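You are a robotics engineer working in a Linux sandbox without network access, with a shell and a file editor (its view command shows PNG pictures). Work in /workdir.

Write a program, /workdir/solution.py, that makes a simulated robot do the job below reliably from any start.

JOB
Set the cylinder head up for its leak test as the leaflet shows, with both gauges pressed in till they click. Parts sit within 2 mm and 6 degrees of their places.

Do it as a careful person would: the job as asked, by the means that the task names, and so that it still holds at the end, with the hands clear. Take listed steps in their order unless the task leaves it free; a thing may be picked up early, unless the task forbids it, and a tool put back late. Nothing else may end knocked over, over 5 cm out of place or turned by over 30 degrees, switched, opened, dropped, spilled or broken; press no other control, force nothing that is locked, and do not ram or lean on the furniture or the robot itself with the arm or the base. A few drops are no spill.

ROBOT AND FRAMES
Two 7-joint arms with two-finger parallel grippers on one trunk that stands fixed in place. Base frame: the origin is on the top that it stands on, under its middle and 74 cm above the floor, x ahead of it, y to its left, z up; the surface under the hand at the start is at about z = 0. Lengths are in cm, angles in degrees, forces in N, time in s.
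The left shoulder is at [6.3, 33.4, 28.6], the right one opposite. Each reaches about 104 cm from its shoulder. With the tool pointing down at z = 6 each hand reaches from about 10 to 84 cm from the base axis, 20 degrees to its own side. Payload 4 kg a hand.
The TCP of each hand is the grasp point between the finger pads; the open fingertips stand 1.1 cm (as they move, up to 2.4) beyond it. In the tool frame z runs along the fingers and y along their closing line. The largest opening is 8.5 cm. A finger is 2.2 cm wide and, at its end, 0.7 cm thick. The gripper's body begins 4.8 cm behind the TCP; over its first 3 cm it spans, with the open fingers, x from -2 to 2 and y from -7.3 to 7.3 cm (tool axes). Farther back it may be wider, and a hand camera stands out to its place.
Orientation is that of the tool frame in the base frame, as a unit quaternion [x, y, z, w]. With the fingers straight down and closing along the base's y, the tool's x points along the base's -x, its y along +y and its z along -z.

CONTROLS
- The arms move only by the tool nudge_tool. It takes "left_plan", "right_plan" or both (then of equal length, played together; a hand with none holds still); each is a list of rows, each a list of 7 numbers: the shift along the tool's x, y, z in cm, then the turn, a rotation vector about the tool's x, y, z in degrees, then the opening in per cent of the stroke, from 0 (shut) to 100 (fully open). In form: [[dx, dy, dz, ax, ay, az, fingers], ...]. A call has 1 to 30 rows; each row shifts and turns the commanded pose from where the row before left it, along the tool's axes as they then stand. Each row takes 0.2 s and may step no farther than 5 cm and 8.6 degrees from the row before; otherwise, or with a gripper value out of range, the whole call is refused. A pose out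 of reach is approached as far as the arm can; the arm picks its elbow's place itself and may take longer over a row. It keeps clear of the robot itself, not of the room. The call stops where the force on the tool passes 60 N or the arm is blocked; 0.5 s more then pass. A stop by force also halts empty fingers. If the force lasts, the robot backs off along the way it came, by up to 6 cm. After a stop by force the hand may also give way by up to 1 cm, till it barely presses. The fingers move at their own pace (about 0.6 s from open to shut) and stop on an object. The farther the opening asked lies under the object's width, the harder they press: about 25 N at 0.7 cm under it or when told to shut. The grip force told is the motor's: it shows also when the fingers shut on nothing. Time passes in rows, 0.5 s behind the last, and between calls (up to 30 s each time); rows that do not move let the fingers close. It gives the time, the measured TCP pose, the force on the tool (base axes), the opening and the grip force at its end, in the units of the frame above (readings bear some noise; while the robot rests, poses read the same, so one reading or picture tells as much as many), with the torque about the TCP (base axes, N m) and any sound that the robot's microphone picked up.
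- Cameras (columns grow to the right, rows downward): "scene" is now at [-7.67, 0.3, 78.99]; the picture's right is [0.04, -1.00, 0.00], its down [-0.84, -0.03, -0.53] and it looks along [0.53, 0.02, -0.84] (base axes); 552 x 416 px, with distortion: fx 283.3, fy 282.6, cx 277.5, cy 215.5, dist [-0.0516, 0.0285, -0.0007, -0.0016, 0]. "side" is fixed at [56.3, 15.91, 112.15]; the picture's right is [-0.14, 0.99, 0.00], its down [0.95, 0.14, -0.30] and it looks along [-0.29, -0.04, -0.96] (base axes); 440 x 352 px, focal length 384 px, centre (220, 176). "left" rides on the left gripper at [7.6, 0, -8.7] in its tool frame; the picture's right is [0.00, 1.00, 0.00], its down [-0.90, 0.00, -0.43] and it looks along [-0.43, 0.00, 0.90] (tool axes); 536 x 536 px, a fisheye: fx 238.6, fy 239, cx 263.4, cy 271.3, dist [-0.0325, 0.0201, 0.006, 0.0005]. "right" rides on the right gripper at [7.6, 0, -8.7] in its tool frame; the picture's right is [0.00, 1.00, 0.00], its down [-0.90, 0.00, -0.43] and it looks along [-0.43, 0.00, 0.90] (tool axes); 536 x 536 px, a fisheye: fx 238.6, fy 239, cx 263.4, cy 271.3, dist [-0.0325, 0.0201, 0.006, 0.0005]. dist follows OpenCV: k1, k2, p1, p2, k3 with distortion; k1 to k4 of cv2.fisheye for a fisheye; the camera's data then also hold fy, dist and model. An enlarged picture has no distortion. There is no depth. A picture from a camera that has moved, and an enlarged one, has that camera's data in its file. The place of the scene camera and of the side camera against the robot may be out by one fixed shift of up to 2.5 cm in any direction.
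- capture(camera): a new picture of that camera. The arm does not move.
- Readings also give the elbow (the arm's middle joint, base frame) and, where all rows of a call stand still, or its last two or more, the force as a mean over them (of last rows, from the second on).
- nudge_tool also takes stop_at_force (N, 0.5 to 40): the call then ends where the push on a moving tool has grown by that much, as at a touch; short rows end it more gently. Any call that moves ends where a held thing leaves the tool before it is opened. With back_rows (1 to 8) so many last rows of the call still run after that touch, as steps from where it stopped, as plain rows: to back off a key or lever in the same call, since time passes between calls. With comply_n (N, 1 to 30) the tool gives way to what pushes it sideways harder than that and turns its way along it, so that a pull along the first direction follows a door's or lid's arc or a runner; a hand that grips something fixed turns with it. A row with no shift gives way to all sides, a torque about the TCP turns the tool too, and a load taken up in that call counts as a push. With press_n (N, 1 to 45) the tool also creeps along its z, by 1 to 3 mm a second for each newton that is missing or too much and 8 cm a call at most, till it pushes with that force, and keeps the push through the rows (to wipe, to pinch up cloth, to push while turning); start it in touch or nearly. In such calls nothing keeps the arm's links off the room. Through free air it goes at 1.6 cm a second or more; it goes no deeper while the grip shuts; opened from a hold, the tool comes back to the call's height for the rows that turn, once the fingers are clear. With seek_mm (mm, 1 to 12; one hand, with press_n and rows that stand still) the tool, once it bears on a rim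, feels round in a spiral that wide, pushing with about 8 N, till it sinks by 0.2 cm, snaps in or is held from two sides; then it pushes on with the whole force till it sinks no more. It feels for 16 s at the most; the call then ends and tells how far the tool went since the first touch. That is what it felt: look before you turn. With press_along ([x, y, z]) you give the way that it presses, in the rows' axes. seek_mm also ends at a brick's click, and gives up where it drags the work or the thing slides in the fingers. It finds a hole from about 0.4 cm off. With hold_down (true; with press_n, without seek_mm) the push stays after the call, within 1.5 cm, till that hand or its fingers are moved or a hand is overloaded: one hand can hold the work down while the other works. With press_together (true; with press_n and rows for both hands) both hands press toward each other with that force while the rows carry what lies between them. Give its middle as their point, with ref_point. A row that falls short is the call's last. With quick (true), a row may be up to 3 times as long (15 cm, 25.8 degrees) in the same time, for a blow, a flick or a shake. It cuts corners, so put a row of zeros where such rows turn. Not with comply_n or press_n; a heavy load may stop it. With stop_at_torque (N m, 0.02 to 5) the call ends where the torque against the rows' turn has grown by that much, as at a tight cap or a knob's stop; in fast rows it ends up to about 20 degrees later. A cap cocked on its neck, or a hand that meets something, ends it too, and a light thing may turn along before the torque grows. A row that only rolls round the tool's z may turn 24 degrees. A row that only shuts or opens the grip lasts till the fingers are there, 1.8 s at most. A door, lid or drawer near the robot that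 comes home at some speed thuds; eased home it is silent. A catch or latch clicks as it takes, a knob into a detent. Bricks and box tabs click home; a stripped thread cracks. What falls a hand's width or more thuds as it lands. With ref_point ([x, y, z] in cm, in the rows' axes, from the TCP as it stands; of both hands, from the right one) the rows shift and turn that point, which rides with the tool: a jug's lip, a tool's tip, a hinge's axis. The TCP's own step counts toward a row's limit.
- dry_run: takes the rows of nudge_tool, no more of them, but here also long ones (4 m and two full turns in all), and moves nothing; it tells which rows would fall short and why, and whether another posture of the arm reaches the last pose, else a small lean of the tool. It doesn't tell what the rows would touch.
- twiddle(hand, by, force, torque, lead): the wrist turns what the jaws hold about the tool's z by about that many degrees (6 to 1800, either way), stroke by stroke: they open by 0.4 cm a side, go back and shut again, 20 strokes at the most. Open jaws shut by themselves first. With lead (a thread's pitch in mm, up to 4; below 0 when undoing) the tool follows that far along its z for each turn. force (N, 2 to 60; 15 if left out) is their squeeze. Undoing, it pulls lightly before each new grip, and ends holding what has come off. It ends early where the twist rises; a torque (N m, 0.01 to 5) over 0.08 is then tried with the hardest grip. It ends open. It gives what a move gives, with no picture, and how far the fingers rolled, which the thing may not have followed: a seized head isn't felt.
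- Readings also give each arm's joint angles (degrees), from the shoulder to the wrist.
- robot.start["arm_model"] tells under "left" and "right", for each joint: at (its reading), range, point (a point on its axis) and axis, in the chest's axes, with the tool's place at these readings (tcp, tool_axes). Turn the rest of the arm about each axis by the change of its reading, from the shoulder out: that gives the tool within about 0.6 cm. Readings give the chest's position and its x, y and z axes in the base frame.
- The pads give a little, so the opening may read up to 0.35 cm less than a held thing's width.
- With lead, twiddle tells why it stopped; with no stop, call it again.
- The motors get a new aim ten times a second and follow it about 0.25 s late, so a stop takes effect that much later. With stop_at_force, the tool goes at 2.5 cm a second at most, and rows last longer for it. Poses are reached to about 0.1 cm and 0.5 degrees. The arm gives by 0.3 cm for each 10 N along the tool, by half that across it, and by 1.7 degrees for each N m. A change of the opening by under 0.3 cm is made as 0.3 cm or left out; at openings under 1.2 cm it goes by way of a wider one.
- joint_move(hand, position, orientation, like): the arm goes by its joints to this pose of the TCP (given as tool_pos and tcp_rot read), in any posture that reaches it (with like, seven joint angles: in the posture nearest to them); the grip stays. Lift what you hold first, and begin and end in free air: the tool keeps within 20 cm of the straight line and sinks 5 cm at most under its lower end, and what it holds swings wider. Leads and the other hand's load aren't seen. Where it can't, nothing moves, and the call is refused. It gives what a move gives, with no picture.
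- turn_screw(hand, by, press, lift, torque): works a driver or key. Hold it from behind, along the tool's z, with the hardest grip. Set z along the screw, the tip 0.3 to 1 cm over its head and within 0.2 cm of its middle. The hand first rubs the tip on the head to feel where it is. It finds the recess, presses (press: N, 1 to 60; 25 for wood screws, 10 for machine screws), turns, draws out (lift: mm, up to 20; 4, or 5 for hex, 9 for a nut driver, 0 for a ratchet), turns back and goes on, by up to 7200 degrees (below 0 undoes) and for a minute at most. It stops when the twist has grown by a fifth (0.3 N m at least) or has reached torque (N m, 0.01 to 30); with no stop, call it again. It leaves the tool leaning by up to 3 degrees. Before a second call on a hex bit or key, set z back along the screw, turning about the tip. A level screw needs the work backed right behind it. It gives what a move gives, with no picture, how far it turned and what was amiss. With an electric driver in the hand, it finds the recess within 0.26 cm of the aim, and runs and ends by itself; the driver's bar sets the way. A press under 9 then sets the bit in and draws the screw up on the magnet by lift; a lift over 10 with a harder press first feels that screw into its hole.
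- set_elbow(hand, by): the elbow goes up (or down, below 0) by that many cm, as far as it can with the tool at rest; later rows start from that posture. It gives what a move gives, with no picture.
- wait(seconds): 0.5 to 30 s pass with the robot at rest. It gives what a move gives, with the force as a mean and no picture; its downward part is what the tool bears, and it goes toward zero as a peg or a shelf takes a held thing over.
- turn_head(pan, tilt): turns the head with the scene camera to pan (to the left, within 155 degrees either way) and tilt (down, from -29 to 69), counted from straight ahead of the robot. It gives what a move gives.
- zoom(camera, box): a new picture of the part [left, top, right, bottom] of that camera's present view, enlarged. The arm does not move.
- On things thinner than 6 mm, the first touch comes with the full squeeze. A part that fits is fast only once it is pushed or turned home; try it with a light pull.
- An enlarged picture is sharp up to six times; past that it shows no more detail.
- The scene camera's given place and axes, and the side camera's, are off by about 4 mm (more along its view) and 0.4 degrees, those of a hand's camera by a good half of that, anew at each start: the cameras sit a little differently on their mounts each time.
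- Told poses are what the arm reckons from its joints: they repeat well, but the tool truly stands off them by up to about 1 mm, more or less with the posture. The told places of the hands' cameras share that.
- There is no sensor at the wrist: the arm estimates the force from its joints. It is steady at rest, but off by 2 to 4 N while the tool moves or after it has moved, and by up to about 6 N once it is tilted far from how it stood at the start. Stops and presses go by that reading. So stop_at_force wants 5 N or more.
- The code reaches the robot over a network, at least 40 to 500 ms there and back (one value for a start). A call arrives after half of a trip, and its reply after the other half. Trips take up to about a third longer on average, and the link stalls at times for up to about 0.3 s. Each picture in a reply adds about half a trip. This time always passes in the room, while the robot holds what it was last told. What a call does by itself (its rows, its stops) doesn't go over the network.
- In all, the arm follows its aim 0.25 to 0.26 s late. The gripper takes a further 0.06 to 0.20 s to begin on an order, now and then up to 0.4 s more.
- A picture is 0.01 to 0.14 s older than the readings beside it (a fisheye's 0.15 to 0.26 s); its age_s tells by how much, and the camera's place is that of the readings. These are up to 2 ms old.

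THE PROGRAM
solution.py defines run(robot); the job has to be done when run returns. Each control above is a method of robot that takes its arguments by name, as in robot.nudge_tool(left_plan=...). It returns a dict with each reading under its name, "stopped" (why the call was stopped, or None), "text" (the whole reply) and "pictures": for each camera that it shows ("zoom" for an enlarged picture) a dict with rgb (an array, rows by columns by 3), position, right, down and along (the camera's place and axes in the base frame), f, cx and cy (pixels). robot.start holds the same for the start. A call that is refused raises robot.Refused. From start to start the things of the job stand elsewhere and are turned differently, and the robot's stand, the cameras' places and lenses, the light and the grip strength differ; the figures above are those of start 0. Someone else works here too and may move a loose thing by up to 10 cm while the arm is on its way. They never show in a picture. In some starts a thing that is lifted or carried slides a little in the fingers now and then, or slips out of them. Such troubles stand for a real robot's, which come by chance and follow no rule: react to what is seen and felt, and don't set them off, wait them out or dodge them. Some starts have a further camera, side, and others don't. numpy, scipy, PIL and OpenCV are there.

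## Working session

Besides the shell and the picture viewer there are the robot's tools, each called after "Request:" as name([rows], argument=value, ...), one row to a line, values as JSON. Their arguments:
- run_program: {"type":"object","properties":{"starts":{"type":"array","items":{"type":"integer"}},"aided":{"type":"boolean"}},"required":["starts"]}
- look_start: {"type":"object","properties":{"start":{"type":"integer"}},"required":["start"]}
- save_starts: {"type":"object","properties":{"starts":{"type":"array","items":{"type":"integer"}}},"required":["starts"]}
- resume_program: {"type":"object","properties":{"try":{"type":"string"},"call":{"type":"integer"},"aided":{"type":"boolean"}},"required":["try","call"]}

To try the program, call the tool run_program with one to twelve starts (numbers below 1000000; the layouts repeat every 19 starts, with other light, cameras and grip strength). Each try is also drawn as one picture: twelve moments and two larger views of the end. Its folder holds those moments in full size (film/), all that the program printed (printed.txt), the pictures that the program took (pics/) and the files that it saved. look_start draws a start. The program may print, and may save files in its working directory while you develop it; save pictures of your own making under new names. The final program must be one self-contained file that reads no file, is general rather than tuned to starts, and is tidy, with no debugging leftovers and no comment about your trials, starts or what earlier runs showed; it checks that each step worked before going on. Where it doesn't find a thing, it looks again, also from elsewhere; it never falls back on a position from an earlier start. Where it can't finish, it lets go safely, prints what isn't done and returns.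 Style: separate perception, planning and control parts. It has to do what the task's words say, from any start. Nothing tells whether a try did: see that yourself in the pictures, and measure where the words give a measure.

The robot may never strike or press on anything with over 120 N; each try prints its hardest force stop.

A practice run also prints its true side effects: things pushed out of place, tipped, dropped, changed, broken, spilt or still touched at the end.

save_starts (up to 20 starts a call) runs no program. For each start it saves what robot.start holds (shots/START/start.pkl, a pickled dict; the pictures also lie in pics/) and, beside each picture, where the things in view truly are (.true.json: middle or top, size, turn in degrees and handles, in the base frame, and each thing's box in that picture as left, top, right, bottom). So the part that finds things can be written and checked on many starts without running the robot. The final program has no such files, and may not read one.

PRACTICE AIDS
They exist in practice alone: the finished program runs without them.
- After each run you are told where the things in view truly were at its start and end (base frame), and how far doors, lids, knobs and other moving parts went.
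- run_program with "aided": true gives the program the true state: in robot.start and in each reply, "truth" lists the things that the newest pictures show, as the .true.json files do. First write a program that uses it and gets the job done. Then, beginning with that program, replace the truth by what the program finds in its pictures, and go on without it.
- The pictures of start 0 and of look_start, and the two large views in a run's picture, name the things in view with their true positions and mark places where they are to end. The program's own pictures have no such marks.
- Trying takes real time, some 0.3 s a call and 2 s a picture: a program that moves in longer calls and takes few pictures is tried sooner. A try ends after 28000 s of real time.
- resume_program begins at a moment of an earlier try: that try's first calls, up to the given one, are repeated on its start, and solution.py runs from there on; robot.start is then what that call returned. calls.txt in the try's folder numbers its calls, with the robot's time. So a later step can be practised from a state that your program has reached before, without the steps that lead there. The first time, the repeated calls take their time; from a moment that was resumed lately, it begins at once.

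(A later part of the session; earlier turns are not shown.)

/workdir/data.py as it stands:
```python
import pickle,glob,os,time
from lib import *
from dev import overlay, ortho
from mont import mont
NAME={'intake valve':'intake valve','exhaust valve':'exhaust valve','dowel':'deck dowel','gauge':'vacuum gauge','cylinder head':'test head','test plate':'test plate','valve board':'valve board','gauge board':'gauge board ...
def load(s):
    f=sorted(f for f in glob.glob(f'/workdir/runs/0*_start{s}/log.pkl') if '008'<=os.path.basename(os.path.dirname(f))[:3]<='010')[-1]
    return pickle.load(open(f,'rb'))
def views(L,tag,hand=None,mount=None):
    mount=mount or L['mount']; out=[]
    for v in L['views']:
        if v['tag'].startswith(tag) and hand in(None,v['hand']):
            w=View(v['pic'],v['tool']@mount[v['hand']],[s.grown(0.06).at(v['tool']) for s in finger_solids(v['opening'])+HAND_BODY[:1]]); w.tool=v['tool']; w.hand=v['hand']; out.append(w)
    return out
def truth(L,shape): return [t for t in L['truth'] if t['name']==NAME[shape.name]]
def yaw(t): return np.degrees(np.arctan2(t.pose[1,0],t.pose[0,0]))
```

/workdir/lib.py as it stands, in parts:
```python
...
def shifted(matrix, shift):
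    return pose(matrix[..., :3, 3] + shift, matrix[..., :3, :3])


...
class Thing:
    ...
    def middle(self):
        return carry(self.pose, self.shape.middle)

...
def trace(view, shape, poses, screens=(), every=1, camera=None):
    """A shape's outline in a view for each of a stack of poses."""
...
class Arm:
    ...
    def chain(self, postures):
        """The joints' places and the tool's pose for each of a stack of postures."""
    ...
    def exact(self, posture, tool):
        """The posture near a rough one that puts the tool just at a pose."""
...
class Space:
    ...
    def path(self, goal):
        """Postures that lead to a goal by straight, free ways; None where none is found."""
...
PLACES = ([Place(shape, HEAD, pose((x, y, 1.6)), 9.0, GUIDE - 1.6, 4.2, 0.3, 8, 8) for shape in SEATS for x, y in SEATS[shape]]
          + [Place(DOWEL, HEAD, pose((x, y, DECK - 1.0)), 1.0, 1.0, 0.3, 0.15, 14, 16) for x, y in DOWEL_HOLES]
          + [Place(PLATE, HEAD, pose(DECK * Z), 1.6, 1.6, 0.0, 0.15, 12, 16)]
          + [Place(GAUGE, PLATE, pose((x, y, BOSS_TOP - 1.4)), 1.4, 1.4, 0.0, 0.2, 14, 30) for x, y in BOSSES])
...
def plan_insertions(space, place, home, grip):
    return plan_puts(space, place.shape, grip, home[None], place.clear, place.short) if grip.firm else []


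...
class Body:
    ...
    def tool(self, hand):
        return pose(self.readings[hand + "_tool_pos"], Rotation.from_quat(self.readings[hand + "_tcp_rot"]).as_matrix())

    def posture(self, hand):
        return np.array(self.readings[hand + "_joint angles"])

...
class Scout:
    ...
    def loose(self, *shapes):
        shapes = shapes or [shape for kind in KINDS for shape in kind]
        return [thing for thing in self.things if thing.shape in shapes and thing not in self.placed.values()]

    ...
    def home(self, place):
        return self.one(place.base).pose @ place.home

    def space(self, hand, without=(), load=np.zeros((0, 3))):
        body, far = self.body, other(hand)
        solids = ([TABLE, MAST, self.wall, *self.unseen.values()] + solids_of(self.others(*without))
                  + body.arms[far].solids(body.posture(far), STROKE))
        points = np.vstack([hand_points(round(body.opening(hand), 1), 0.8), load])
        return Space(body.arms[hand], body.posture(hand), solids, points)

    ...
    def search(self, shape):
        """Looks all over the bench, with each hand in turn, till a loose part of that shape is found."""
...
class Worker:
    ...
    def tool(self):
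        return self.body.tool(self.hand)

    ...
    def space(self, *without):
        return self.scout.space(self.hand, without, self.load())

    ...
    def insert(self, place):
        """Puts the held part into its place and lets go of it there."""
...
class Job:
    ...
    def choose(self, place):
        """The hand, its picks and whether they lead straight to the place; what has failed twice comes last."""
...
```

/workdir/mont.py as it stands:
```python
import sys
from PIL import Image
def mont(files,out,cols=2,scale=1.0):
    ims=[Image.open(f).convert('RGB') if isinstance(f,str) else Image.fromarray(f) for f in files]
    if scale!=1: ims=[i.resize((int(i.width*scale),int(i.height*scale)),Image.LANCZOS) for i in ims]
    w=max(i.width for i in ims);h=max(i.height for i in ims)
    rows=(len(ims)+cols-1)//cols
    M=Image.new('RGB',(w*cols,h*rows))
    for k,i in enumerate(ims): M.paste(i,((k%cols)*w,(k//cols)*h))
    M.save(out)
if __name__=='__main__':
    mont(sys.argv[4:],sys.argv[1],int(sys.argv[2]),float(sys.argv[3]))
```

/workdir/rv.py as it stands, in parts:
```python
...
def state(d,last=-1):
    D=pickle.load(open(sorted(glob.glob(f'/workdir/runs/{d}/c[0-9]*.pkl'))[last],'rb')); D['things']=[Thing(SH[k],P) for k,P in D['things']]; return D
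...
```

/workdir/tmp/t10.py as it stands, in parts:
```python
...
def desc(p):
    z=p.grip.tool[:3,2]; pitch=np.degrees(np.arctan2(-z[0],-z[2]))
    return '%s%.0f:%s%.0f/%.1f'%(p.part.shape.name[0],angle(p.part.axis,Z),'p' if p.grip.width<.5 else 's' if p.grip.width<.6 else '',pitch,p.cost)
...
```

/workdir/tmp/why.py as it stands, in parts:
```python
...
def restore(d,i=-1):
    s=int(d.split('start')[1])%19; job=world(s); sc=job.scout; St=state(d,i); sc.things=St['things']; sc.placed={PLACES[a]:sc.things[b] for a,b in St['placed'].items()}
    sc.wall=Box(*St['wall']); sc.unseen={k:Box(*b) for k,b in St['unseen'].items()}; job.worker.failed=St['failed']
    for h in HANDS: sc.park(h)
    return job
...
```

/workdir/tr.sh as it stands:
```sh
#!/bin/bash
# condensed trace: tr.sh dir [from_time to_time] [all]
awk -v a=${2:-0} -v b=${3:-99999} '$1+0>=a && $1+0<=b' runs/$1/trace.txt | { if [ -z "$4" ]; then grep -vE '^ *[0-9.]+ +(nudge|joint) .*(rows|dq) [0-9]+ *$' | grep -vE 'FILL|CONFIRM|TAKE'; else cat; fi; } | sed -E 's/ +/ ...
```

```bash
cd /workdir; export OMP_NUM_THREADS=1; for s in 11 12; do W=260 ./tr.sh 019_start$s 0 9999 | grep -E 'found|TROUBLE|picks|SURV' | tail -32; echo; done; cat tmp/why.py
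```

```text
 476.6 !! TROUBLE the exhaust slipped out
 478.6 SURVEY left [24.07 33.89 0.] 24 | call 217 real 305
 522.2 found v 44l 45l 46l 47l 48l [0, 1] ['e 0.90/0.41 [15.4 31.5 2.6] 106'] t24
 522.2 picks intake [15.83 28.79 0.96] 81 0 t1.3
 522.2 picks intake [15.83 28.79 0.96] 81 0 t6.4
 564.0 picks intake [15.83 28.79 0.96] 81 0 t0.8
 564.0 picks intake [15.83 28.79 0.96] 81 0 t3.6
 564.0 picks intake [15.83 28.79 0.96] 81 14 w0.4 pitch 90 op 2.0 cost 4.5 z[-0.6 -0.17 -0.78] lift [2.22 0.64 6.61] t15.5
 564.0 picks exhaust [15.45 31.52 2.55] 106 0 t3.9
 564.0 picks intake [15.83 28.79 0.96] 81 14 w0.4 pitch 90 op 2.0 cost 5.1 z[-0.3 0.01 -0.95] lift [4.59 0. 6.55] t11.6
 564.0 picks exhaust [15.45 31.52 2.55] 106 0 t4.9
 564.0 !! TROUBLE no intake can be gripped
 564.0 SURVEY left [24.09 33.89 0.] 24 | call 258 real 415
 628.2 picks intake [15.8 28.83 0.96] 81 0 t1.0
 628.2 picks intake [15.8 28.83 0.96] 81 0 t4.5
 644.1 picks intake [15.8 28.83 0.96] 81 0 t0.8
 644.1 picks intake [15.8 28.83 0.96] 81 0 t3.8
 644.1 picks intake [15.8 28.83 0.96] 81 12 w0.4 pitch 90 op 2.0 cost 4.5 z[-0.6 -0.18 -0.78] lift [2.21 0.65 6.61] t16.0
 644.1 picks exhaust [15.44 31.58 2.58] 106 0 t7.9
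 644.1 picks intake [15.8 28.83 0.96] 81 12 w0.4 pitch 90 op 2.0 cost 5.1 z[-0.3 0.01 -0.95] lift [4.59 0. 6.55] t12.3
 644.1 picks exhaust [15.44 31.58 2.58] 106 0 t7.4
 644.1 !! TROUBLE no intake can be gripped
 644.1 SURVEY left [24.07 33.98 0.] 24 | call 298 real 508
 704.1 picks intake [15.78 28.83 0.96] 81 0 t1.5
 704.1 picks intake [15.78 28.83 0.96] 81 0 t5.9
 718.5 picks intake [15.78 28.83 0.96] 81 0 t2.3
 718.5 picks intake [15.78 28.83 0.96] 81 0 t7.1
 718.5 picks intake [15.78 28.83 0.96] 81 13 w0.4 pitch 90 op 2.0 cost 4.5 z[-0.6 -0.17 -0.78] lift [2.22 0.64 6.61] t17.3
 718.5 picks exhaust [15.44 31.59 2.56] 106 0 t6.8
 718.5 picks intake [15.78 28.83 0.96] 81 12 w0.4 pitch 90 op 2.0 cost 5.1 z[-0.3 0.01 -0.95] lift [4.59 0. 6.55] t10.0
 718.5 picks exhaust [15.44 31.59 2.56] 106 0 t4.3
 718.5 !! TROUBLE no intake can be gripped

 614.6 found v 58r 59r 60r 61r [1] [] t14
 614.6 found v [2] [] t24
 614.6 found v [2] [] t14
 647.1 picks intake [13.65 31.79 0.96] 81 0 t0.9
 647.1 picks intake [13.65 31.79 0.96] 81 0 t4.8
 647.1 picks intake [13.65 31.79 0.96] 81 0 t1.5
 647.1 picks intake [13.65 31.79 0.96] 81 0 t4.0
 647.1 picks intake [13.65 31.79 0.96] 81 0 t3.7
 647.1 picks intake [13.65 31.79 0.96] 81 0 t6.0
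 647.1 !! TROUBLE no intake can be gripped
 647.1 SURVEY right [13.65 31.79 0.] 16 | call 323 real 555
 690.0 found v 62r 63r 64r 65r 66r [1] [] t14
 690.0 found v [2] [] t16
 690.0 found v [2] [] t15
 727.0 picks intake [13.62 31.85 0.96] 81 0 t1.0
 727.0 picks intake [13.62 31.85 0.96] 81 0 t3.7
 727.0 picks intake [13.62 31.85 0.96] 81 0 t1.9
 727.0 picks intake [13.62 31.85 0.96] 81 0 t4.5
 727.0 picks intake [13.62 31.85 0.96] 81 0 t3.3
 727.0 picks intake [13.62 31.85 0.96] 81 0 t5.4
 727.0 !! TROUBLE no intake can be gripped
 727.0 SURVEY right [13.62 31.85 0.] 16 | call 362 real 654
 768.8 found v 67r 68r 69r 70r 71r [1] [] t6
 768.8 found v [2] [] t16
 768.8 found v [2] [] t12
 804.8 picks intake [13.63 31.87 0.96] 81 0 t0.9
 804.8 picks intake [13.63 31.87 0.96] 81 0 t2.7
 804.8 picks intake [13.63 31.87 0.96] 81 0 t0.8
 804.8 picks intake [13.63 31.87 0.96] 81 0 t3.2
 804.8 picks intake [13.63 31.87 0.96] 81 0 t2.4
 804.8 picks intake [13.63 31.87 0.96] 81 0 t2.5
 804.8 !! TROUBLE no intake can be gripped

# why is there no pick?  why.py run-dir shape [checkpoint index]
import sys; sys.path.insert(0,'/workdir'); sys.path.insert(0,'/workdir/tmp')
from t10 import *
from rv import state
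np.set_printoptions(precision=2,suppress=True,linewidth=200)
def restore(d,i=-1):
    s=int(d.split('start')[1])%19; job=world(s); sc=job.scout; St=state(d,i); sc.things=St['things']; sc.placed={PLACES[a]:sc.things[b] for a,b in St['placed'].items()}
    sc.wall=Box(*St['wall']); sc.unseen={k:Box(*b) for k,b in St['unseen'].items()}; job.worker.failed=St['failed']
    for h in HANDS: sc.park(h)
    return job
if __name__=='__main__':
  job=restore(sys.argv[1],int(sys.argv[3]) if len(sys.argv)>3 else -1); sc=job.scout; shape=SH[sys.argv[2]]
  print([(t.shape.name[0],t.middle.round(1).tolist(),round(angle(t.axis,Z))) for t in sc.loose()])
  for part in sc.loose(shape):
   for hand in (hand_for(shape),other(hand_for(shape))):
    sc.make_room(hand,part.middle); sp=sc.space(hand,[part])
    print(hand,part.middle,part.axis,'burdens',[t.shape.name for t in burdens(part,sc.loose(),sc.things)])
    H=holds(sp,part,grips_of(shape),[]); print(len(H))
    place=[p for p in PLACES if p.shape is shape and p not in sc.placed][0]
    over=solids_of(t for t in sc.things if t is not part and t.shape not in HOLES)
    for cost,g,tool,op in H[:4]:
        z=g.tool[:3,2]
        print('%.2f'%cost,'w',g.width,'pitch %.0f'%np.degrees(np.arctan2(-z[0],-z[2])),tool[:3,2].round(2),op,'post',len(sp.best_postures([tool])[1]),'in',way_in(sp,tool,op) is not None,'out',way_out(sp,part,tool,g.width,over),'puts',len(plan_insertions(sp,place,sc.home(place),g)),len(job.worker.set_downs(sp,part,g)))
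```

```bash
cd /workdir; W=230 ./tr.sh 019_start15 1170 9999 all | tail -60
```

```text
1177.2 nudge r [24.81 -16.18 24.22] F [1. -1. -2.] op 2.8 rows 1 
1179.6 joint r [31.12 -17.23 13.26] F [-2. -0. -1.] op 2.8 dq 2 
1181.9 joint r [38.5 -11.96 9.97] F [-3. -1. -1.] op 2.8 dq 2 
1182.7 nudge r [38.48 -11.97 9.96] F [-3. -1. -1.] op 2.8 rows 1 
1183.7 spot v 137r dowel 0.90 [38.57 -11.97 1.3] d [0.08 0.02 0.] 0.0
1188.0 nudge r [38.64 -11.95 3.89] F [-1. -2. 1.] op 2.8 rows 15 
1189.0 nudge r [38.64 -11.95 3.89] F [-2. -2. 1.] op 1.2 rows 1 
1191.1 nudge r [38.67 -12. 7.89] F [-0. -0. -2.] op 1.16 rows 4 
1193.3 in_hand v 138r 0.86 tip [38.62 -12.04 3.35] d [-0.02 -0.03 -0.62] turn 0.5 lean 0.2 | reg t0.2
1193.3 INSERT dowel | call 701 real 923
1195.7 joint r [50.82 -20.37 15.62] F [-2. -1. -3.] op 1.16 dq 1 
1197.3 joint r [36.42 -6.52 17.49] F [-2. -0. -2.] op 1.16 dq 1 
1199.4 in_hand v 139r 140l 0.75 tip [36.39 -6.73 12.88] d [-0.02 0.06 -0.67] turn 0.9 lean 0.9 | reg 0.59 [0. -0.19 0.] 0.52 [0.11 0.18 -0.01] t0.5
1202.0 nudge r [36.47 -6.34 15.83] F [-3. -0. 0.] op 1.16 rows 3 
1204.1 in_hand v 141r 142l 0.82 tip [36.35 -6.6 11.27] d [0.01 -0.02 0.01] turn 0.5 lean 0.5 | reg 0.52 [0. -0.2 -0.] 0.68 [0.12 0.17 -0.01] t0.0
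1208.2 nudge r [36.55 -6.34 14.21] F [0. -0. 3.] op 1.16 rows 13 
1210.6 nudge r [36.57 -6.31 14.21] F [0. -1. 2.] op 1.16 rows 9 stopped in row 9 (right hand): the force on the tool changed by as much as was asked; the commanded pose now l 
1211.7 nudge r [36.54 -6.38 14.21] F [-0. -0. 1.] op 2.16 rows 1 
1214.2 nudge r [36.5 -6.4 19.16] F [-1. -1. -2.] op 2.16 rows 6 
1214.2 CONFIRM dowel | call 716 real 937
1215.9 joint r [34.71 -0.16 22.07] F [0. -2. -0.] op 2.16 dq 1 
1219.0 in_place v 143r 144l dowel 0.78 [0.02 -0. 0.1] lean 0.0 | reg 0.84 [0.01 -0.19 0.] 0.64 [0.11 0.05 0.]
1219.0 FILL dowel | call 722 real 940
1219.0 picks dowel [28.65 -11.24 0.58] 90 8 w1.2 pitch 85 op 2.8 cost 6.8 z[-0. 0.09 -1.] lift [0. 0. 12.] t4.0
1219.0 TAKE right | call 722 real 944
1225.0 nudge r [34.73 -0.18 22.07] F [0. -2. -0.] op 2.76 rows 1 
1228.0 joint r [33.57 7.39 25.18] F [-1. -2. 0.] op 2.76 dq 5 
1229.8 joint r [18.41 7.15 12.03] F [0. -0. 2.] op 2.76 dq 7 
1232.6 joint r [14.6 -19.68 6.77] F [-2. 2. -1.] op 2.76 dq 1 
1234.4 joint r [28.73 -12.72 8.69] F [-2. -0. -1.] op 2.76 dq 0 
1235.1 nudge r [28.67 -12.72 8.67] F [-3. -0. -1.] op 2.76 rows 1 
1236.2 spot v 145r dowel 0.86 [28.71 -11.18 0.58] d [0.06 0.06 0.] 0.2
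1240.5 nudge r [28.66 -12.23 2.64] F [-1. 0. 2.] op 2.76 rows 15 
1241.5 nudge r [28.66 -12.18 2.65] F [-1. -0. 2.] op 1.16 rows 1 
1246.8 nudge r [28.74 -12.15 14.67] F [-2. -1. -1.] op 1.16 rows 12 
1248.9 in_hand v 146r 0.77 tip [28.74 -9.88 12.56] d [-0. -0. -0.] turn 0.0 lean 89.9 | reg t0.0
1248.9 INSERT dowel | call 736 real 955
1259.5 joint r [18.69 -42.24 37.37] F [2. 0. -3.] op 1.16 dq 2 
1259.5 REFUSED joint_move was refused: it found no way there; nothing moved
1264.7 joint r [18.21 -13.06 67.86] F [4. 0. -0.] op 1.16 dq 52 
1264.7 REFUSED joint_move was refused: it found no way there; nothing moved
1264.7 !! TROUBLE the right arm finds no free way
1264.7 FILL dowel | call 738 real 970
1264.7 PUT_DOWN | call 738 real 970
1264.7 !! TROUBLE the right arm finds no free way
1264.7 FILL dowel | call 738 real 970
1264.7 PUT_DOWN | call 738 real 971
1264.7 !! TROUBLE the right arm finds no free way
1264.7 DEV STOP
```

```bash
cd /workdir; export OMP_NUM_THREADS=1; python3 tmp/why.py 019_start12 "intake valve"; python3 tmp/why.py 019_start11 "intake valve";  python3 tmp/why.py 019_start11 "exhaust valve" | tail -12; cat tmp/t10.py; ls shots shots/12 shots/12/pics; python3 - <<'E'
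from mont import mont
import cv2
ims=[]
for s in (11,12):
    for n in ('scene','left'):
        import glob
        f=glob.glob(f'shots/{s}/pics/*{n}.png')[0]; im=cv2.imread(f)[...,::-1]
        if n=='scene': im=im[150:416,0:300]
        ims.append(cv2.resize(im,(600,536)))
mont(ims,'tmp/a.png',2,1)
E
```

```text
[('e', [26.9, 31.1, 4.8], 0), ('e', [13.8, 38.2, 0.8], 83), ('e', [24.8, 47.6, 0.8], 83), ('i', [13.6, 31.9, 1.0], 81), ('e', [38.9, 46.2, 0.8], 83)]
left [13.63 31.87  0.96] [-0.82  0.56  0.16] burdens []
0
right [13.63 31.87  0.96] [-0.82  0.56  0.16] burdens []
6
3.17 w 0.53 pitch -105 [-0.34  0.23 -0.91] 2.13 post 30 in True out [4.59 0.   6.55] puts 0 0
3.20 w 0.53 pitch -105 [-0.34  0.23 -0.91] 1.13 post 30 in True out [4.59 0.   6.55] puts 0 0
3.69 w 0.53 pitch -105 [-0.34  0.23 -0.91] 1.13 post 30 in True out [4.59 0.   6.55] puts 0 0
3.75 w 0.53 pitch -105 [-0.34  0.23 -0.91] 1.13 post 30 in True out [4.59 0.   6.55] puts 0 0
[('e', [21.1, 36.6, 4.8], 0), ('e', [27.1, 31.4, 4.8], 0), ('e', [27.1, 41.8, 4.8], 0), ('i', [15.8, 28.8, 1.0], 81), ('e', [15.4, 31.6, 2.6], 106)]
left [15.78 28.83  0.96] [-0.46  0.87  0.16] burdens []
0
right [15.78 28.83  0.96] [-0.46  0.87  0.16] burdens []
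3
4.72 w 0.40000000000000036 pitch 90 [-0.3   0.01 -0.95] 1.0000000000000004 post 21 in True out None puts 0 4
4.73 w 0.40000000000000036 pitch 90 [-0.3   0.01 -0.95] 1.0000000000000004 post 22 in True out None puts 0 5
4.94 w 0.40000000000000036 pitch 90 [-0.41 -0.05 -0.91] 1.0000000000000004 post 38 in True out None puts 0 4
0.39 w 2.7 pitch -15 [ 0.17  0.19 -0.97] 4.300000000000001 post 0 in False out None puts 5 0
0.39 w 2.7 pitch -15 [ 0.11  0.23 -0.97] 4.300000000000001 post 6 in True out [0. 0. 6.] puts 5 0
0.39 w 2.7 pitch -15 [ 0.05  0.25 -0.97] 4.300000000000001 post 23 in True out [0. 0. 6.] puts 5 0
0.39 w 2.7 pitch -15 [-0.02  0.26 -0.97] 4.300000000000001 post 35 in True out [0. 0. 6.] puts 5 0
left [15.44 31.59  2.56] [-0.63 -0.72 -0.28] burdens []
2
3.98 w 0.40000000000000036 pitch 90 [-0.22  0.51 -0.83] 2.0000000000000004 post 19 in False out [5.73 0.   8.19] puts 0 5
4.48 w 0.40000000000000036 pitch 90 [-0.22  0.51 -0.83] 1.0000000000000004 post 19 in False out [5.73 0.   8.19] puts 0 5
right [15.44 31.59  2.56] [-0.63 -0.72 -0.28] burdens []
2
3.98 w 0.40000000000000036 pitch 90 [-0.22  0.51 -0.83] 2.0000000000000004 post 22 in False out [5.73 0.   8.19] puts 0 5
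4.48 w 0.40000000000000036 pitch 90 [-0.22  0.51 -0.83] 1.0000000000000004 post 22 in False out [5.73 0.   8.19] puts 0 5
import sys; sys.path.insert(0,'/workdir')
from data import *
SH={s.name:s for s in(HEAD,LEAFLET,VALVE_BOARD,GAUGE_BOARD,INTAKE,EXHAUST,DOWEL,GAUGE,PLATE)}
def desc(p):
    z=p.grip.tool[:3,2]; pitch=np.degrees(np.arctan2(-z[0],-z[2]))
    return '%s%.0f:%s%.0f/%.1f'%(p.part.shape.name[0],angle(p.part.axis,Z),'p' if p.grip.width<.5 else 's' if p.grip.width<.6 else '',pitch,p.cost)
class Fake:
    Refused=KeyError
    def __init__(s,start): s.start=start
def world(s):
    W=pickle.load(open(f'tmp/world{s}.pkl','rb')); st=pickle.load(open(f'shots/{s}/start.pkl','rb')) if os.path.exists(f'shots/{s}/start.pkl') else W['start']
    job=Job(Fake(st)); sc=job.scout; sc.things=[Thing(SH[n],P) for n,P in W['things']]; sc.unseen={}
    for t in sc.loose(): t.pose=settled(t,sc.things)
    sc.wall=Box((sc.things[0].pose[0,3]+39,-200,-50),(150,200,200))
    def swing(hand,space,tool,posture):
        if space.path(job.body.arms[hand].exact(posture,tool)) is None: return False
        R=job.body.readings; R[hand+'_joint angles']=posture; R[hand+'_tool_pos']=tool[:3,3]; R[hand+'_tcp_rot']=Rotation.from_matrix(tool[:3,:3]).as_quat(); return True
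    job.body.swing=swing; job.body.rest=lambda h:0; job.body.set_opening=lambda h,w:job.body.readings.update({h+'_opening':w})
    return job
if __name__=='__main__':
  for s in map(int,sys.argv[1:]):
    job=world(s); sc=job.scout; out=[]; t0=time.time()
    for h in HANDS: sc.park(h)
    for place in PLACES:
        for k in range(5):
            if not sc.loose(place.shape): out.append('MISSING'); break
            try: hand,picks,direct=job.choose(place)
            except Trouble: out.append('FAIL%s'%sc.loose(place.shape)[0].middle.round(1)); break
            p=picks[0]; out.append(('' if hand==hand_for(place.shape) else 'OTHER')+('' if direct else 'aside ')+desc(p)+('' if sc.parked.get(other(hand)) else '(blind)'))
            if direct: p.part.pose=sc.home(place); sc.placed[place]=p.part; sc.park(hand); break
            p.part.pose=job.worker.set_downs(sc.space(hand,[p.part]),p.part,p.grip)[0].home
    print(s,*out,'t%.0f'%(time.time()-t0),flush=True)
shots:
0
1
10
1000
11
12
13
14
15
16
17
18
19
2
3
34
4
5
6
7
8
9

shots/12:
pics
start.pkl

shots/12/pics:
000_left.json
000_left.png
000_left.true.json
000_right.json
000_right.png
000_right.true.json
000_scene.json
000_scene.png
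000_scene.true.json
000_side.json
000_side.png
000_side.true.json
```

View /workdir/tmp/a.png

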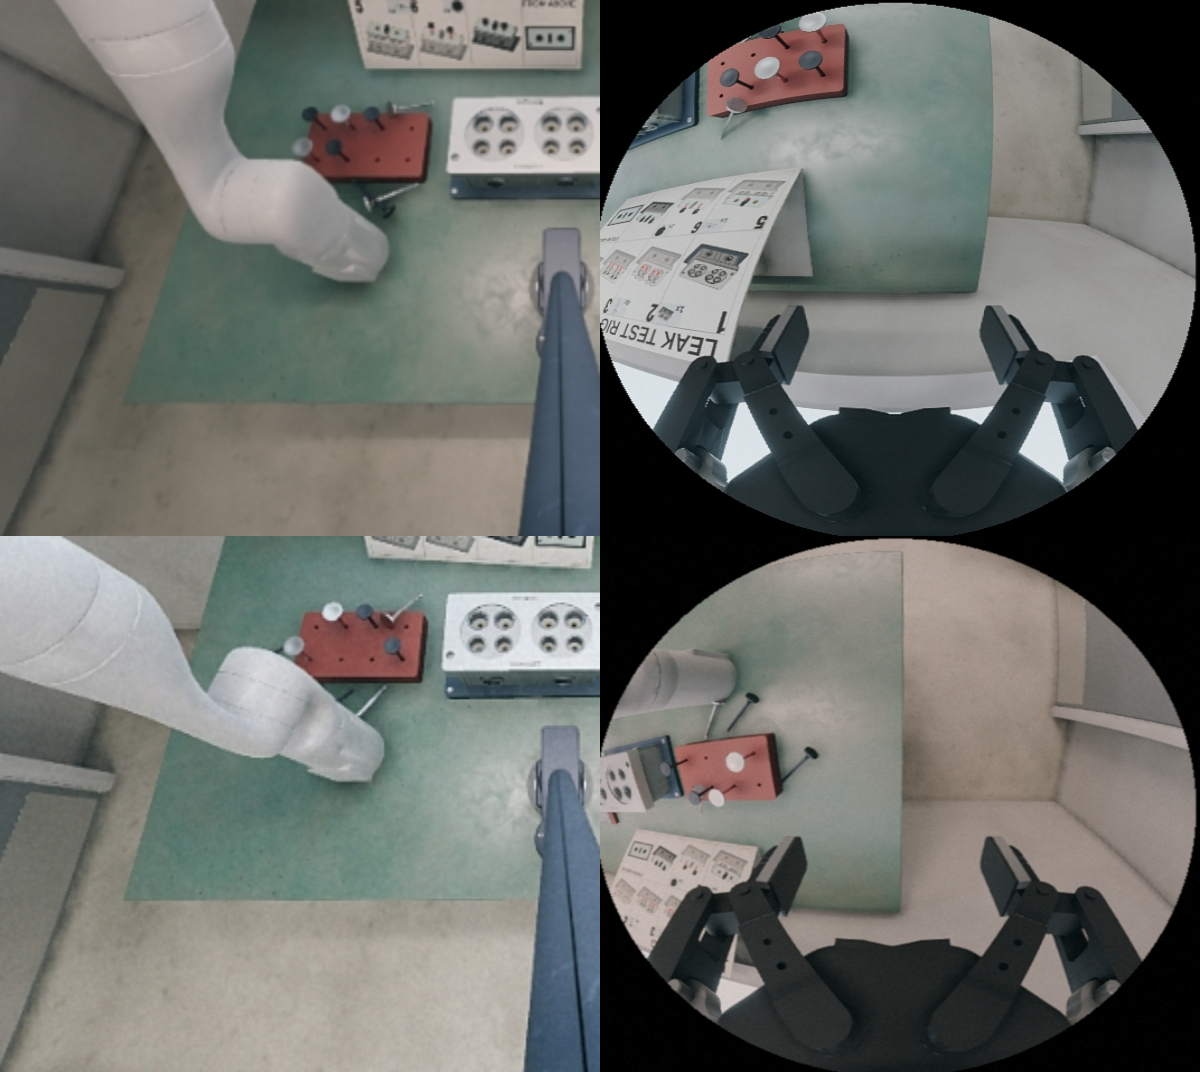

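```bash
cd /workdir; W=230 ./tr.sh 019_start11 400 480 all | tail -24; echo; W=230 ./tr.sh 019_start12 0 615 | grep -E 'found|TROUBLE|picks|SURV|slip|left the' | cut -c1-330; echo;  W=230 ./tr.sh 019_start13 0 1615 | grep -B4 -E 'TROUBLE' | cut -c1-230
```

```text
 421.7 joint l [25.96 9.7 22.66] F [6. 1. 2.] op 3.15 dq 1 
 424.3 in_hand v 37l 38r 0.83 tip [24.59 8.26 13.63] d [-0.12 -0.05 0.09] turn 0.5 lean 0.6 | reg 0.51 [-0.04 -0.07 0.03] 0.71 [0. 0.16 0.03] t0.1
 427.7 nudge l [25.88 9.8 20.41] F [4. 0. -1.] op 3.15 rows 4 
 430.4 in_hand v 39l 40r 0.87 tip [24.63 8.44 11.33] d [0.01 0.01 0.] turn 0.2 lean 0.4 | reg 0.43 [-0.06 -0.05 0.03] 0.77 [0. 0.15 0.03] t0.0
 438.0 nudge l [25.91 9.74 12.94] F [7. 3. 1.] op 3.15 rows 27 
 439.2 nudge l [25.91 9.75 12.96] F [7. 3. 1.] op 4.23 rows 1 
 442.0 nudge l [25.83 9.7 17.97] F [6. 3. 0.] op 4.23 rows 6 
 442.0 CONFIRM intake | call 202 real 287
 445.6 joint l [19.26 13.88 21.58] F [1. -1. 0.] op 4.23 dq 1 
 449.6 in_place v 41l 42r intake 0.71 [0. 0. 0.05] lean 0.2 | reg 0.93 [-0.01 0.02 0.01] 0.71 [0. 0.15 0.03]
 449.6 FILL intake | call 208 real 292
 449.6 picks exhaust [15.08 32.04 2.18] 101 8 w0.4 pitch 90 op 2.0 cost 6.1 z[-0.39 0.49 -0.78] lift [1.64 -2.09 7.54] t5.2
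 449.6 TAKE left | call 208 real 297
 457.1 nudge l [19.31 13.89 21.57] F [1. -1. -0.] op 1.95 rows 1 
 464.1 joint l [17.35 22.12 13.09] F [0. -2. -0.] op 1.95 dq 1 
 465.2 nudge l [17.36 22.13 13.1] F [0. -2. -0.] op 1.95 rows 1 
 466.5 spot v 43l exhaust 0.93 [15.11 32.05 2.18] d [0.03 0.01 -0.] 0.1
 473.5 nudge l [13.11 27.52 4.54] F [1. -3. 1.] op 1.95 rows 20 
 474.8 nudge l [13.12 27.52 4.55] F [1. -3. 1.] op 0.27 rows 1 
 476.6 nudge l [13.69 26.84 7.3] F [-0. -1. -0.] op 0.0 rows 8 stopped in row 3 (left hand): the held thing left the tool; the commanded pose is now the measured one 
 476.6 !! TROUBLE the exhaust slipped out
 476.6 FILL intake | call 216 real 304
 478.6 nudge l [14.49 25.83 10.01] F [-1. -2. -1.] op 0.0 rows 3 
 478.6 SURVEY left [24.07 33.89 0.] 24 | call 217 real 305

 152.5 SURVEY left [23.53 33.55 0.] 24 | call 63 real 65
 185.7 found v 12l 13l 14l 15l 16l [4, 4] ['e 0.85/0.52 [26.9 31.1 4.8] 1', 'e 0.82/0.49 [20.9 25.9 4.8] 0', 'i 0.78/0.49 [20.9 41.5 4.8] 0', 'i 0.79/0.52 [26.9 36.2 4.8] 0', 'e 0.87/0.36 [13.8 38. 0.8] 83', 'i 0.83/0.29 [30.5 26.
 185.7 picks intake [26.94 36.2 4.81] 0 18 w3.2 pitch -15 op 4.8 cost 2.3 z[-0.16 0.2 -0.97] lift [0. 0. 6.] t5.0
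 265.9 picks intake [20.94 41.48 4.81] 0 7 w3.2 pitch -15 op 4.8 cost 1.5 z[-0.25 -0.08 -0.97] lift [0. 0. 6.] t2.0
 317.2 picks intake [30.46 26.5 3.44] 69 0 t1.2
 317.2 picks intake [13.67 31.75 0.96] 81 0 t1.9
 317.2 picks intake [30.46 26.5 3.44] 69 15 w0.4 pitch 90 op 2.0 cost 3.2 z[-0.07 0.5 -0.86] lift [0. 0. 9.] t9.8
 341.4 nudge l [27.42 26.88 9.93] F [-2. -2. -1.] op 0.0 rows 9 stopped in row 2 (left hand): the held thing left the tool; the commanded pose is now the measured one 
 341.4 !! TROUBLE the intake slipped out
 343.2 SURVEY left [23.88 33.62 0.] 24 | call 176 real 271
 371.0 found v 36l 37l 38l 39l 40l [1, 0] ['i 0.83/0.25 [30.5 26.6 3.4] 69'] t15
 371.0 picks intake [13.65 31.79 0.96] 81 0 t1.1
 371.0 picks intake [30.52 26.57 3.36] 69 0 t0.7
 371.0 picks intake [13.65 31.79 0.96] 81 0 t3.3
 371.0 picks intake [30.52 26.57 3.36] 69 6 w0.5 pitch 75 op 2.1 cost 2.9 z[-0.3 -0.38 -0.87] lift [1.41 1.77 8.71] t10.7
 426.4 SURVEY left [38.89 45.72 0.] 13 | call 228 real 343
 454.8 picks intake [13.65 31.79 0.96] 81 0 t1.4
 454.8 picks intake [38.85 45.81 0.96] 81 18 w3.2 pitch -60 op 4.8 cost 3.0 z[0.26 -0.25 -0.93] lift [0. 0. 4.] t9.1
 522.9 picks intake [13.65 31.79 0.96] 81 0 t2.4
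 522.9 picks intake [13.65 31.79 0.96] 81 0 t7.7
 538.7 picks intake [13.65 31.79 0.96] 81 0 t1.9
 538.7 picks intake [13.65 31.79 0.96] 81 0 t5.4
 538.7 picks intake [13.65 31.79 0.96] 81 0 t3.6
 538.7 picks intake [13.65 31.79 0.96] 81 5 w0.5 pitch -105 op 1.1 cost 6.1 z[-0.34 0.23 -0.91] lift [4.59 0. 6.55] t6.0
 538.7 picks exhaust [20.9 25.98 4.81] 1 18 w2.7 pitch -30 op 4.3 cost 3.1 z[-0.28 0.42 -0.87] lift [0. 0. 6.] t14.5
 594.4 SURVEY right [38.89 45.72 0.] 13 | call 302 real 464
 614.6 found v 58r 59r 60r 61r [1] [] t14
 614.6 found v [2] [] t24
 614.6 found v [2] [] t14

 371.4 in_place v 41l 42r intake 0.79 [0. 0. 0.03] lean 0.2 | reg 0.94 [-0. 0.02 0.01] 0.70 [-0.1 0.14 0.03]
 371.4 picks intake [28.95 17.43 0.96] 81 18 w3.2 pitch 75 op 4.8 cost 4.5 z[-0.09 -0.26 -0.96] lift [0. 0. 7.] t4.2
 385.4 spot v 43l intake 0.92 [28.9 17.41 0.96] d [-0.04 -0.02 0.] 0.1
 394.9 nudge l [33.27 18.18 9.45] F [2. 1. -2.] op 0.0 rows 7 stopped in row 7 (left hand): the held thing left the tool; the commanded pose is now the measured one 
 394.9 !! TROUBLE the intake slipped out
--
 432.0 found v 44l 45l 46l 47l 48l [1, 0] ['i 0.85/0.19 [25.5 15.4 1.] 81'] t24
 432.0 picks intake [25.47 15.41 0.96] 81 0 t0.8
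 432.0 picks intake [25.47 15.41 0.96] 81 6 w0.4 pitch 90 op 2.0 cost 4.0 z[0.16 0.02 -0.99] lift [0. 0. 12.] t15.5
 470.7 spot v 49l intake 0.46 [25.41 15.4 0.96] d [-0.06 -0.01 -0.] 0.2
 470.7 !! TROUBLE the intake is not where it was
--
 661.2 spot v 70l exhaust 0.88 [22.39 31.46 4.8] d [0.01 -0.03 -0.] 0.1
 673.0 in_hand v 71l 0.77 tip [22.42 31.42 6.45] d [-0.03 -0.01 0.01] turn 0.1 lean 0.3 | reg t0.1
 673.0 INSERT exhaust | call 366 real 485
 678.8 joint l [19.33 4.73 32.08] F [1. -1. 1.] op 0.0 dq 20 stopped (left hand): the held thing left the tool; the commanded pose is now the measured one thud 
 678.8 !! TROUBLE the left arm was stopped: stopped (left hand): the held thing left the tool; the commanded pose is now the measured one
 678.8 !! TROUBLE the exhaust slipped out
```

```bash
cd /workdir; cat > tmp/slips.py <<'E'
import glob,re,sys,collections
T=collections.defaultdict(list)
for f in sorted(glob.glob('/workdir/runs/*/trace.txt')):
    d=f.split('/')[-2]
    if d<(sys.argv[1] if len(sys.argv)>1 else '015'): continue
    cur=None; last=None; out=[]
    for l in open(f):
        m=re.search(r'picks (\w+).*\] (\d+) (\d+) w([\d.]+) pitch (-?\d+)',l)
        if m: last=(m[1][0],int(m[2]),m[4],m[5])
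        if 'TAKE' in l: cur=[last,'ok',None]; out.append(cur); phase='lift'
        if 'INSERT' in l or 'PUT_DOWN' in l: phase='carry'
        if 'left the tool' in l and 'TROUBLE' not in l and cur: 
            r=re.search(r'in row (\d+)',l); cur[1]='SLIP-'+phase+(r[1] if r and phase=='lift' else '')
        if 'not gripped' in l and cur: cur[1]='MISS'
        if 'not where' in l and cur: cur[1]='moved'
    print(d,' '.join('%s%s/%s/%s%s'%(c[0][0],'' if c[0][1]<10 else '~',c[0][2],c[0][3],'' if c[1]=='ok' else ':'+c[1]) for c in out if c[0] and (c[1]!='ok' or c[0][1]>10)))
E
python3 tmp/slips.py 010
```

```text
015_start7 i~/3.2/75 e~/2.7/-75 g/4.2/-15:moved
015_start9 i~/0.4/90 i~/3.2/-60 e~/2.7/-60 e~/0.4/90 e~/2.7/-75 e~/0.4/90 e~/2.7/-75 e~/2.7/-75 e~/2.7/-75 e~/2.7/-75 e~/2.7/-75
017_start0 i~/3.2/-75 i~/0.4/90 i~/3.2/-60 i~/0.4/90:moved i~/3.2/-15 e~/0.4/90 e~/2.7/-45
017_start1 i~/3.2/-60 e~/0.5/120 e~/2.7/-75 d~/1.2/-0:SLIP-carry
017_start2 i~/3.2/-45 e~/2.7/-75 d~/1.2/-0 d~/1.2/-30
017_start3 i~/3.2/75
018_start0 i~/3.2/-75:SLIP-lift8 i~/3.2/-15 i~/0.4/90 i~/3.2/-60 i~/0.4/90 i~/3.2/-60:SLIP-carry i~/3.2/-60 e~/0.4/90 e~/2.7/-60:SLIP-carry e~/2.7/-60 d~/1.2/-15
018_start1 i~/3.2/-60 e~/0.5/120 e~/2.7/-75 d~/1.2/-15
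018_start4 i~/0.4/90 i~/3.2/-60:SLIP-carry i~/3.2/-60 e~/2.7/-75:SLIP-lift7 e~/0.4/90 e~/2.7/-75
018_start5 i~/3.2/75 e~/2.7/-45 e~/2.7/-75 e~/0.5/90:moved e~/0.4/90 e~/2.7/-75
018_start6 i~/3.2/-75 i~/3.2/-60 e~/2.7/-75 d~/1.2/-0
018_start8 
019_start10 e~/2.7/-15 e~/2.7/-60 e~/0.4/90 e~/2.7/-60 d~/1.2/-30
019_start11 i~/3.2/-60 e~/0.4/90:SLIP-lift3
019_start12 i~/0.4/90:SLIP-lift2 i~/0.5/75 i~/3.2/-60
019_start13 i~/3.2/75:SLIP-lift7 i~/0.4/90:moved i~/0.4/90 i~/3.2/-75 e/2.7/-15:SLIP-carry e~/2.7/-75 e~/0.4/90 e~/2.7/-75 d~/1.2/-0
019_start14 i~/3.2/-60
019_start15 i/3.2/-0:SLIP-carry i~/0.4/90 i~/0.4/90:moved i~/3.2/-60 e~/0.5/135 e~/2.7/75 e~/0.5/75 e~/2.7/-60 e~/0.4/90 e~/2.7/-75 d~/1.2/-0 d~/1.2/85
```

```bash
cd /workdir; ls runs/019_start15 | grep -v -E '^[vohpfc][0-9]'; tail -5 runs/019_start15/calls.txt | cut -c1-400; grep -h REFUSED runs/*/trace.txt | wc -l; grep -c REFUSED runs/01[5-9]*/trace.txt | grep -v ':0'; grep -h -oE 'dq [0-9]+' runs/01[5-9]*/trace.txt | awk '{print int($2/5)*5}' | sort -n | uniq -c; grep -E 'dq ([2-9][0-9]|1[0-9][0-9])' runs/01[5-9]*/trace.txt | cut -c1-170
```

```text
calls.txt
film
film.png
pics
printed.txt
solution.py
trace.txt
734 1247.9 s wait
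735 1248.9 s wait
736 1249.0 s zoom
737 1259.5 s joint_move
738 1264.7 s joint_move
2
runs/019_start15/trace.txt:2
   1999 0
     90 5
     13 10
      6 15
      3 20
      2 50
      1 55
runs/017_start1/trace.txt: 392.4     joint l [29.41 18.4  23.65] F [ 1. -0. -0.] op 3.16 dq 24   
runs/017_start2/trace.txt: 159.2     joint l [29.97  9.96 26.57] F [ 0.  0. -2.] op 8.53 dq 21   
runs/018_start0/trace.txt:1242.7     joint l [51.65 40.94 11.43] F [2. 0. 0.] op 0.0 dq 56 stopped (left hand): the held thing left the tool; the commanded pose is now th
runs/018_start4/trace.txt: 527.9     joint l [41.33 40.01  7.82] F [1. 2. 1.] op 0.0 dq 50 stopped (left hand): the held thing left the tool; the commanded pose is now th
runs/019_start13/trace.txt: 678.8     joint l [19.33  4.73 32.08] F [ 1. -1.  1.] op 0.0 dq 20 stopped (left hand): the held thing left the tool; the commanded pose is no
runs/019_start15/trace.txt:1264.7     joint r [ 18.21 -13.06  67.86] F [ 4.  0. -0.] op 1.16 dq 52   
```

View /workdir/runs/019_start15/film.png

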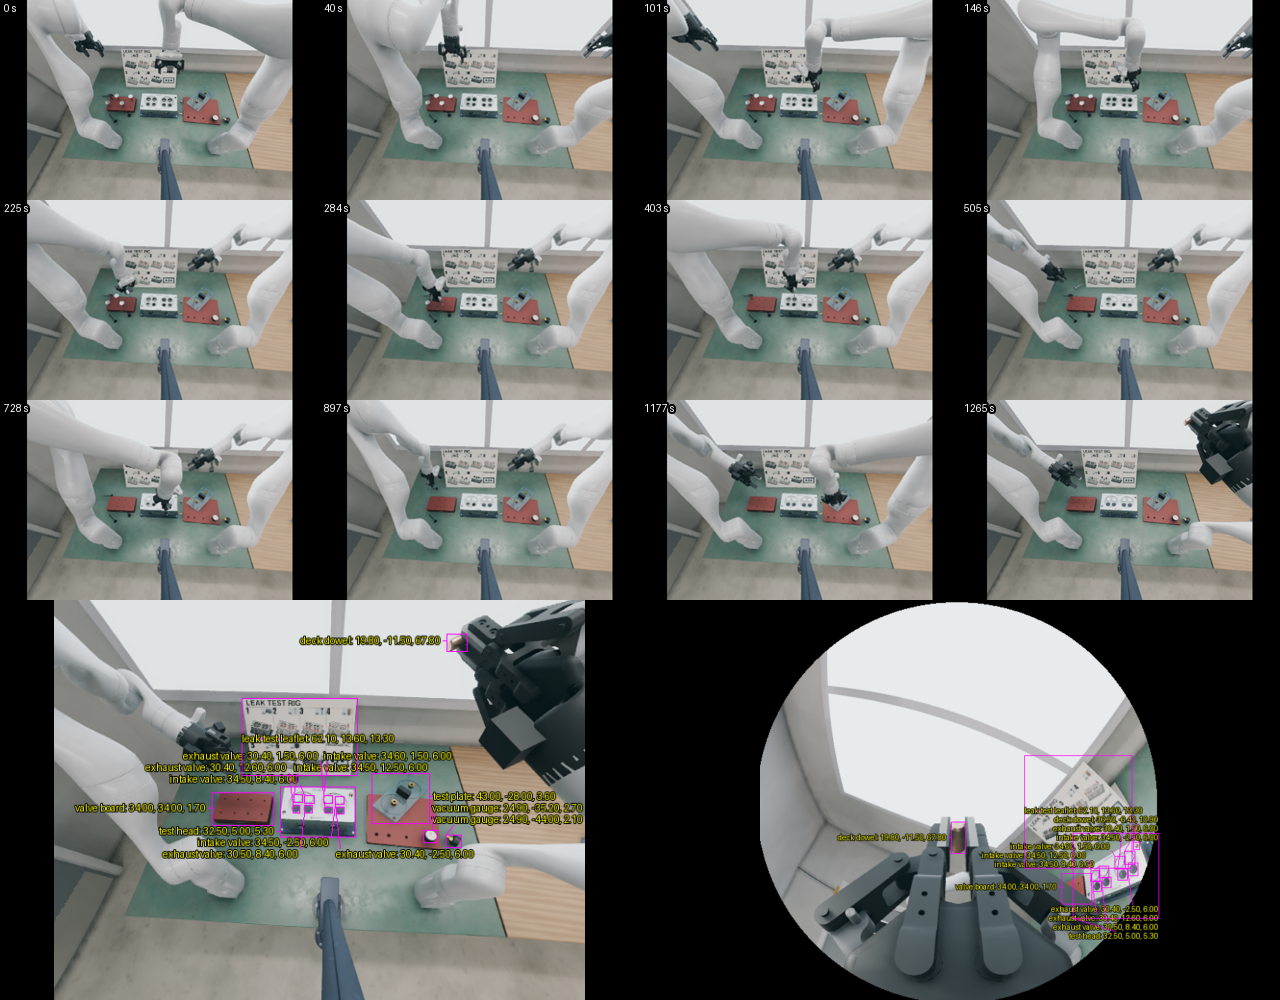

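```bash
cd /workdir; export OMP_NUM_THREADS=1; cat > tmp/t32.py <<'E'
import sys; sys.path.insert(0,'/workdir'); sys.path.insert(0,'/workdir/tmp')
from why import *
job=restore('019_start15'); sc=job.scout; w=job.worker; b=job.body
St=state('019_start15',-1); print(sorted(glob.glob('runs/019_start15/c0*.pkl'))[-1],[(t.shape.name[0],t.middle.round(1).tolist()) for t in sc.loose()])
place=PLACES[9]
print(b.arms['right'].low,b.arms['right'].high)
hand,picks,direct=job.choose(place)
for p in picks[:5]: print(desc(p),p.posture.round(),p.tool[:3,2],p.tool[:3,0])
p=picks[0]; R=b.readings
T=shifted(p.tool,p.lift); q=b.arms[hand].exact(p.posture,T); R[hand+'_joint angles']=q; R[hand+'_tool_pos']=T[:3,3]; R[hand+'_tcp_rot']=Rotation.from_matrix(T[:3,:3]).as_quat(); R[hand+'_opening']=1.16
w.hand,w.part,w.grip=hand,p.part,p.grip; sc.things.remove(p.part)
sp=w.space(); print('now',q.round())
for put in plan_insertions(sp,place,sc.home(place),p.grip):
    print('put %.1f'%put.cost,put.posture.round(),put.hover[:3,3],put.hover[:3,2],put.hover[:3,0],put.short)
    way=sp.path(b.arms[hand].exact(put.posture,put.hover))
    for x in way or (): J,Tl=b.arms[hand].chain(x); print('     ',x.round(),Tl[0,:3,3],'elbow',J[0,3])
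E
python3 tmp/t32.py
```

```text
runs/019_start15/c0722.pkl [('t', [42.9, -27.9, 2.4]), ('g', [24.9, -35.2, 2.7]), ('g', [24.9, -44.1, 2.1]), ('d', [28.6, -11.2, 0.6])]
[-175. -126. -175.    2. -175. -117. -175.] [175. 126. 175. 145. 175. 117. 175.]
d90:85/7.4 [  38.   21.    0.  133.  -10.   23. -119.] [-0.    0.09 -1.  ] [-0.01 -1.   -0.09]
d90:85/7.4 [  38.   21.    0.  133.  -10.   23. -119.] [-0.    0.09 -1.  ] [-0.01 -1.   -0.09]
d90:85/7.9 [  38.   21.    0.  133.  -10.   23. -119.] [-0.    0.09 -1.  ] [-0.01 -1.   -0.09]
d90:85/7.9 [  38.   21.    0.  133.  -10.   23. -119.] [-0.    0.09 -1.  ] [-0.01 -1.   -0.09]
d90:-85/8.3 [-13.  43. -75. 133.  60.  46. -15.] [-0.    0.09 -1.  ] [0.01 1.   0.09]
now [  41.   12.    3.  128.   -8.   37. -123.]
put 3.0 [ -42.  -90. -109.   92.   10.   47. -111.] [26.45 16.28 15.86] [ 1.   -0.   -0.09] [ 0.09 -0.    1.  ] 0.3
      [  24.   -9.  -19.   99.    0.   25. -133.] [43.56  3.72 56.66] elbow [ -0.25 -36.4   70.07]
      [   7.  -31.  -41.   70.    9.   13. -144.] [ 11.19   6.27 100.32] elbow [-15.79 -36.42  64.44]
      [ -10.  -53.  -63.   41.   17.    2. -154.] [-46.21  12.77  96.88] elbow [-27.45 -28.16  53.7 ]
      [ -27.  -74.  -84.   12.   25.  -10. -165.] [-80.58  18.55  54.19] elbow [-30.88 -15.79  39.43]
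      [  -4.  -50. -102.   37.   35.   11. -158.] [-63.49  11.26  79.84] elbow [-26.71 -32.21  55.11]
      [  19.  -26. -121.   63.   44.   32. -151.] [-52.63   2.45  71.94] elbow [-11.39 -40.65  66.18]
      [  65.   22. -157.  114.   64.   73. -138.] [-30.69 -29.95  48.59] elbow [ 14.21 -19.5   67.62]
      [  59.  -55. -105.   81.  -17.   54. -143.] [-52.63 -37.23  26.05] elbow [-10.94 -63.36  52.36]
      [   7.  -72. -106.   86.   -3.   50. -126.] [-26.4   12.13  19.13] elbow [-33.69 -39.48  41.13]
      [ -44.  -89. -108.   91.   11.   46. -110.] [26.45 16.28 15.86] elbow [-25.25  -4.77  28.79]
put 3.4 [-50. -98. -95.  73.  -9.  71. -96.] [26.52 16.81 15.86] [ 0.96 -0.26 -0.09] [ 0.08 -0.02  1.  ] 0.3
      [  34.  -15.   -6.  108.  -11.   -1. -110.] [44.41  0.98 65.8 ] elbow [ -2.83 -39.63  69.2 ]
      [ 27. -42. -16.  89. -14. -38. -97.] [ -0.25 -24.5  110.92] elbow [-19.04 -46.62  59.57]
      [  -4.  -58.  -47.   59.  -10.    2. -109.] [-33.96   9.5   97.62] elbow [-29.83 -31.33  50.63]
      [ -35.  -73.  -79.   30.   -6.   42. -121.] [-29.33  45.47  56.16] elbow [-27.71 -10.58  40.16]
      [ -16. -107.  -78.   79.  -26.   74. -104.] [-1.09 15.86 17.06] elbow [-32.78 -22.73  15.79]
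      [ -46.  -90. -103.   81.   -3.   84.  -95.] [20.06  4.65 17.29] elbow [-24.28  -3.74  27.79]
      [-52. -97. -94.  71.  -9.  71. -95.] [26.52 16.81 15.86] elbow [-20.64  -0.93  22.65]
```

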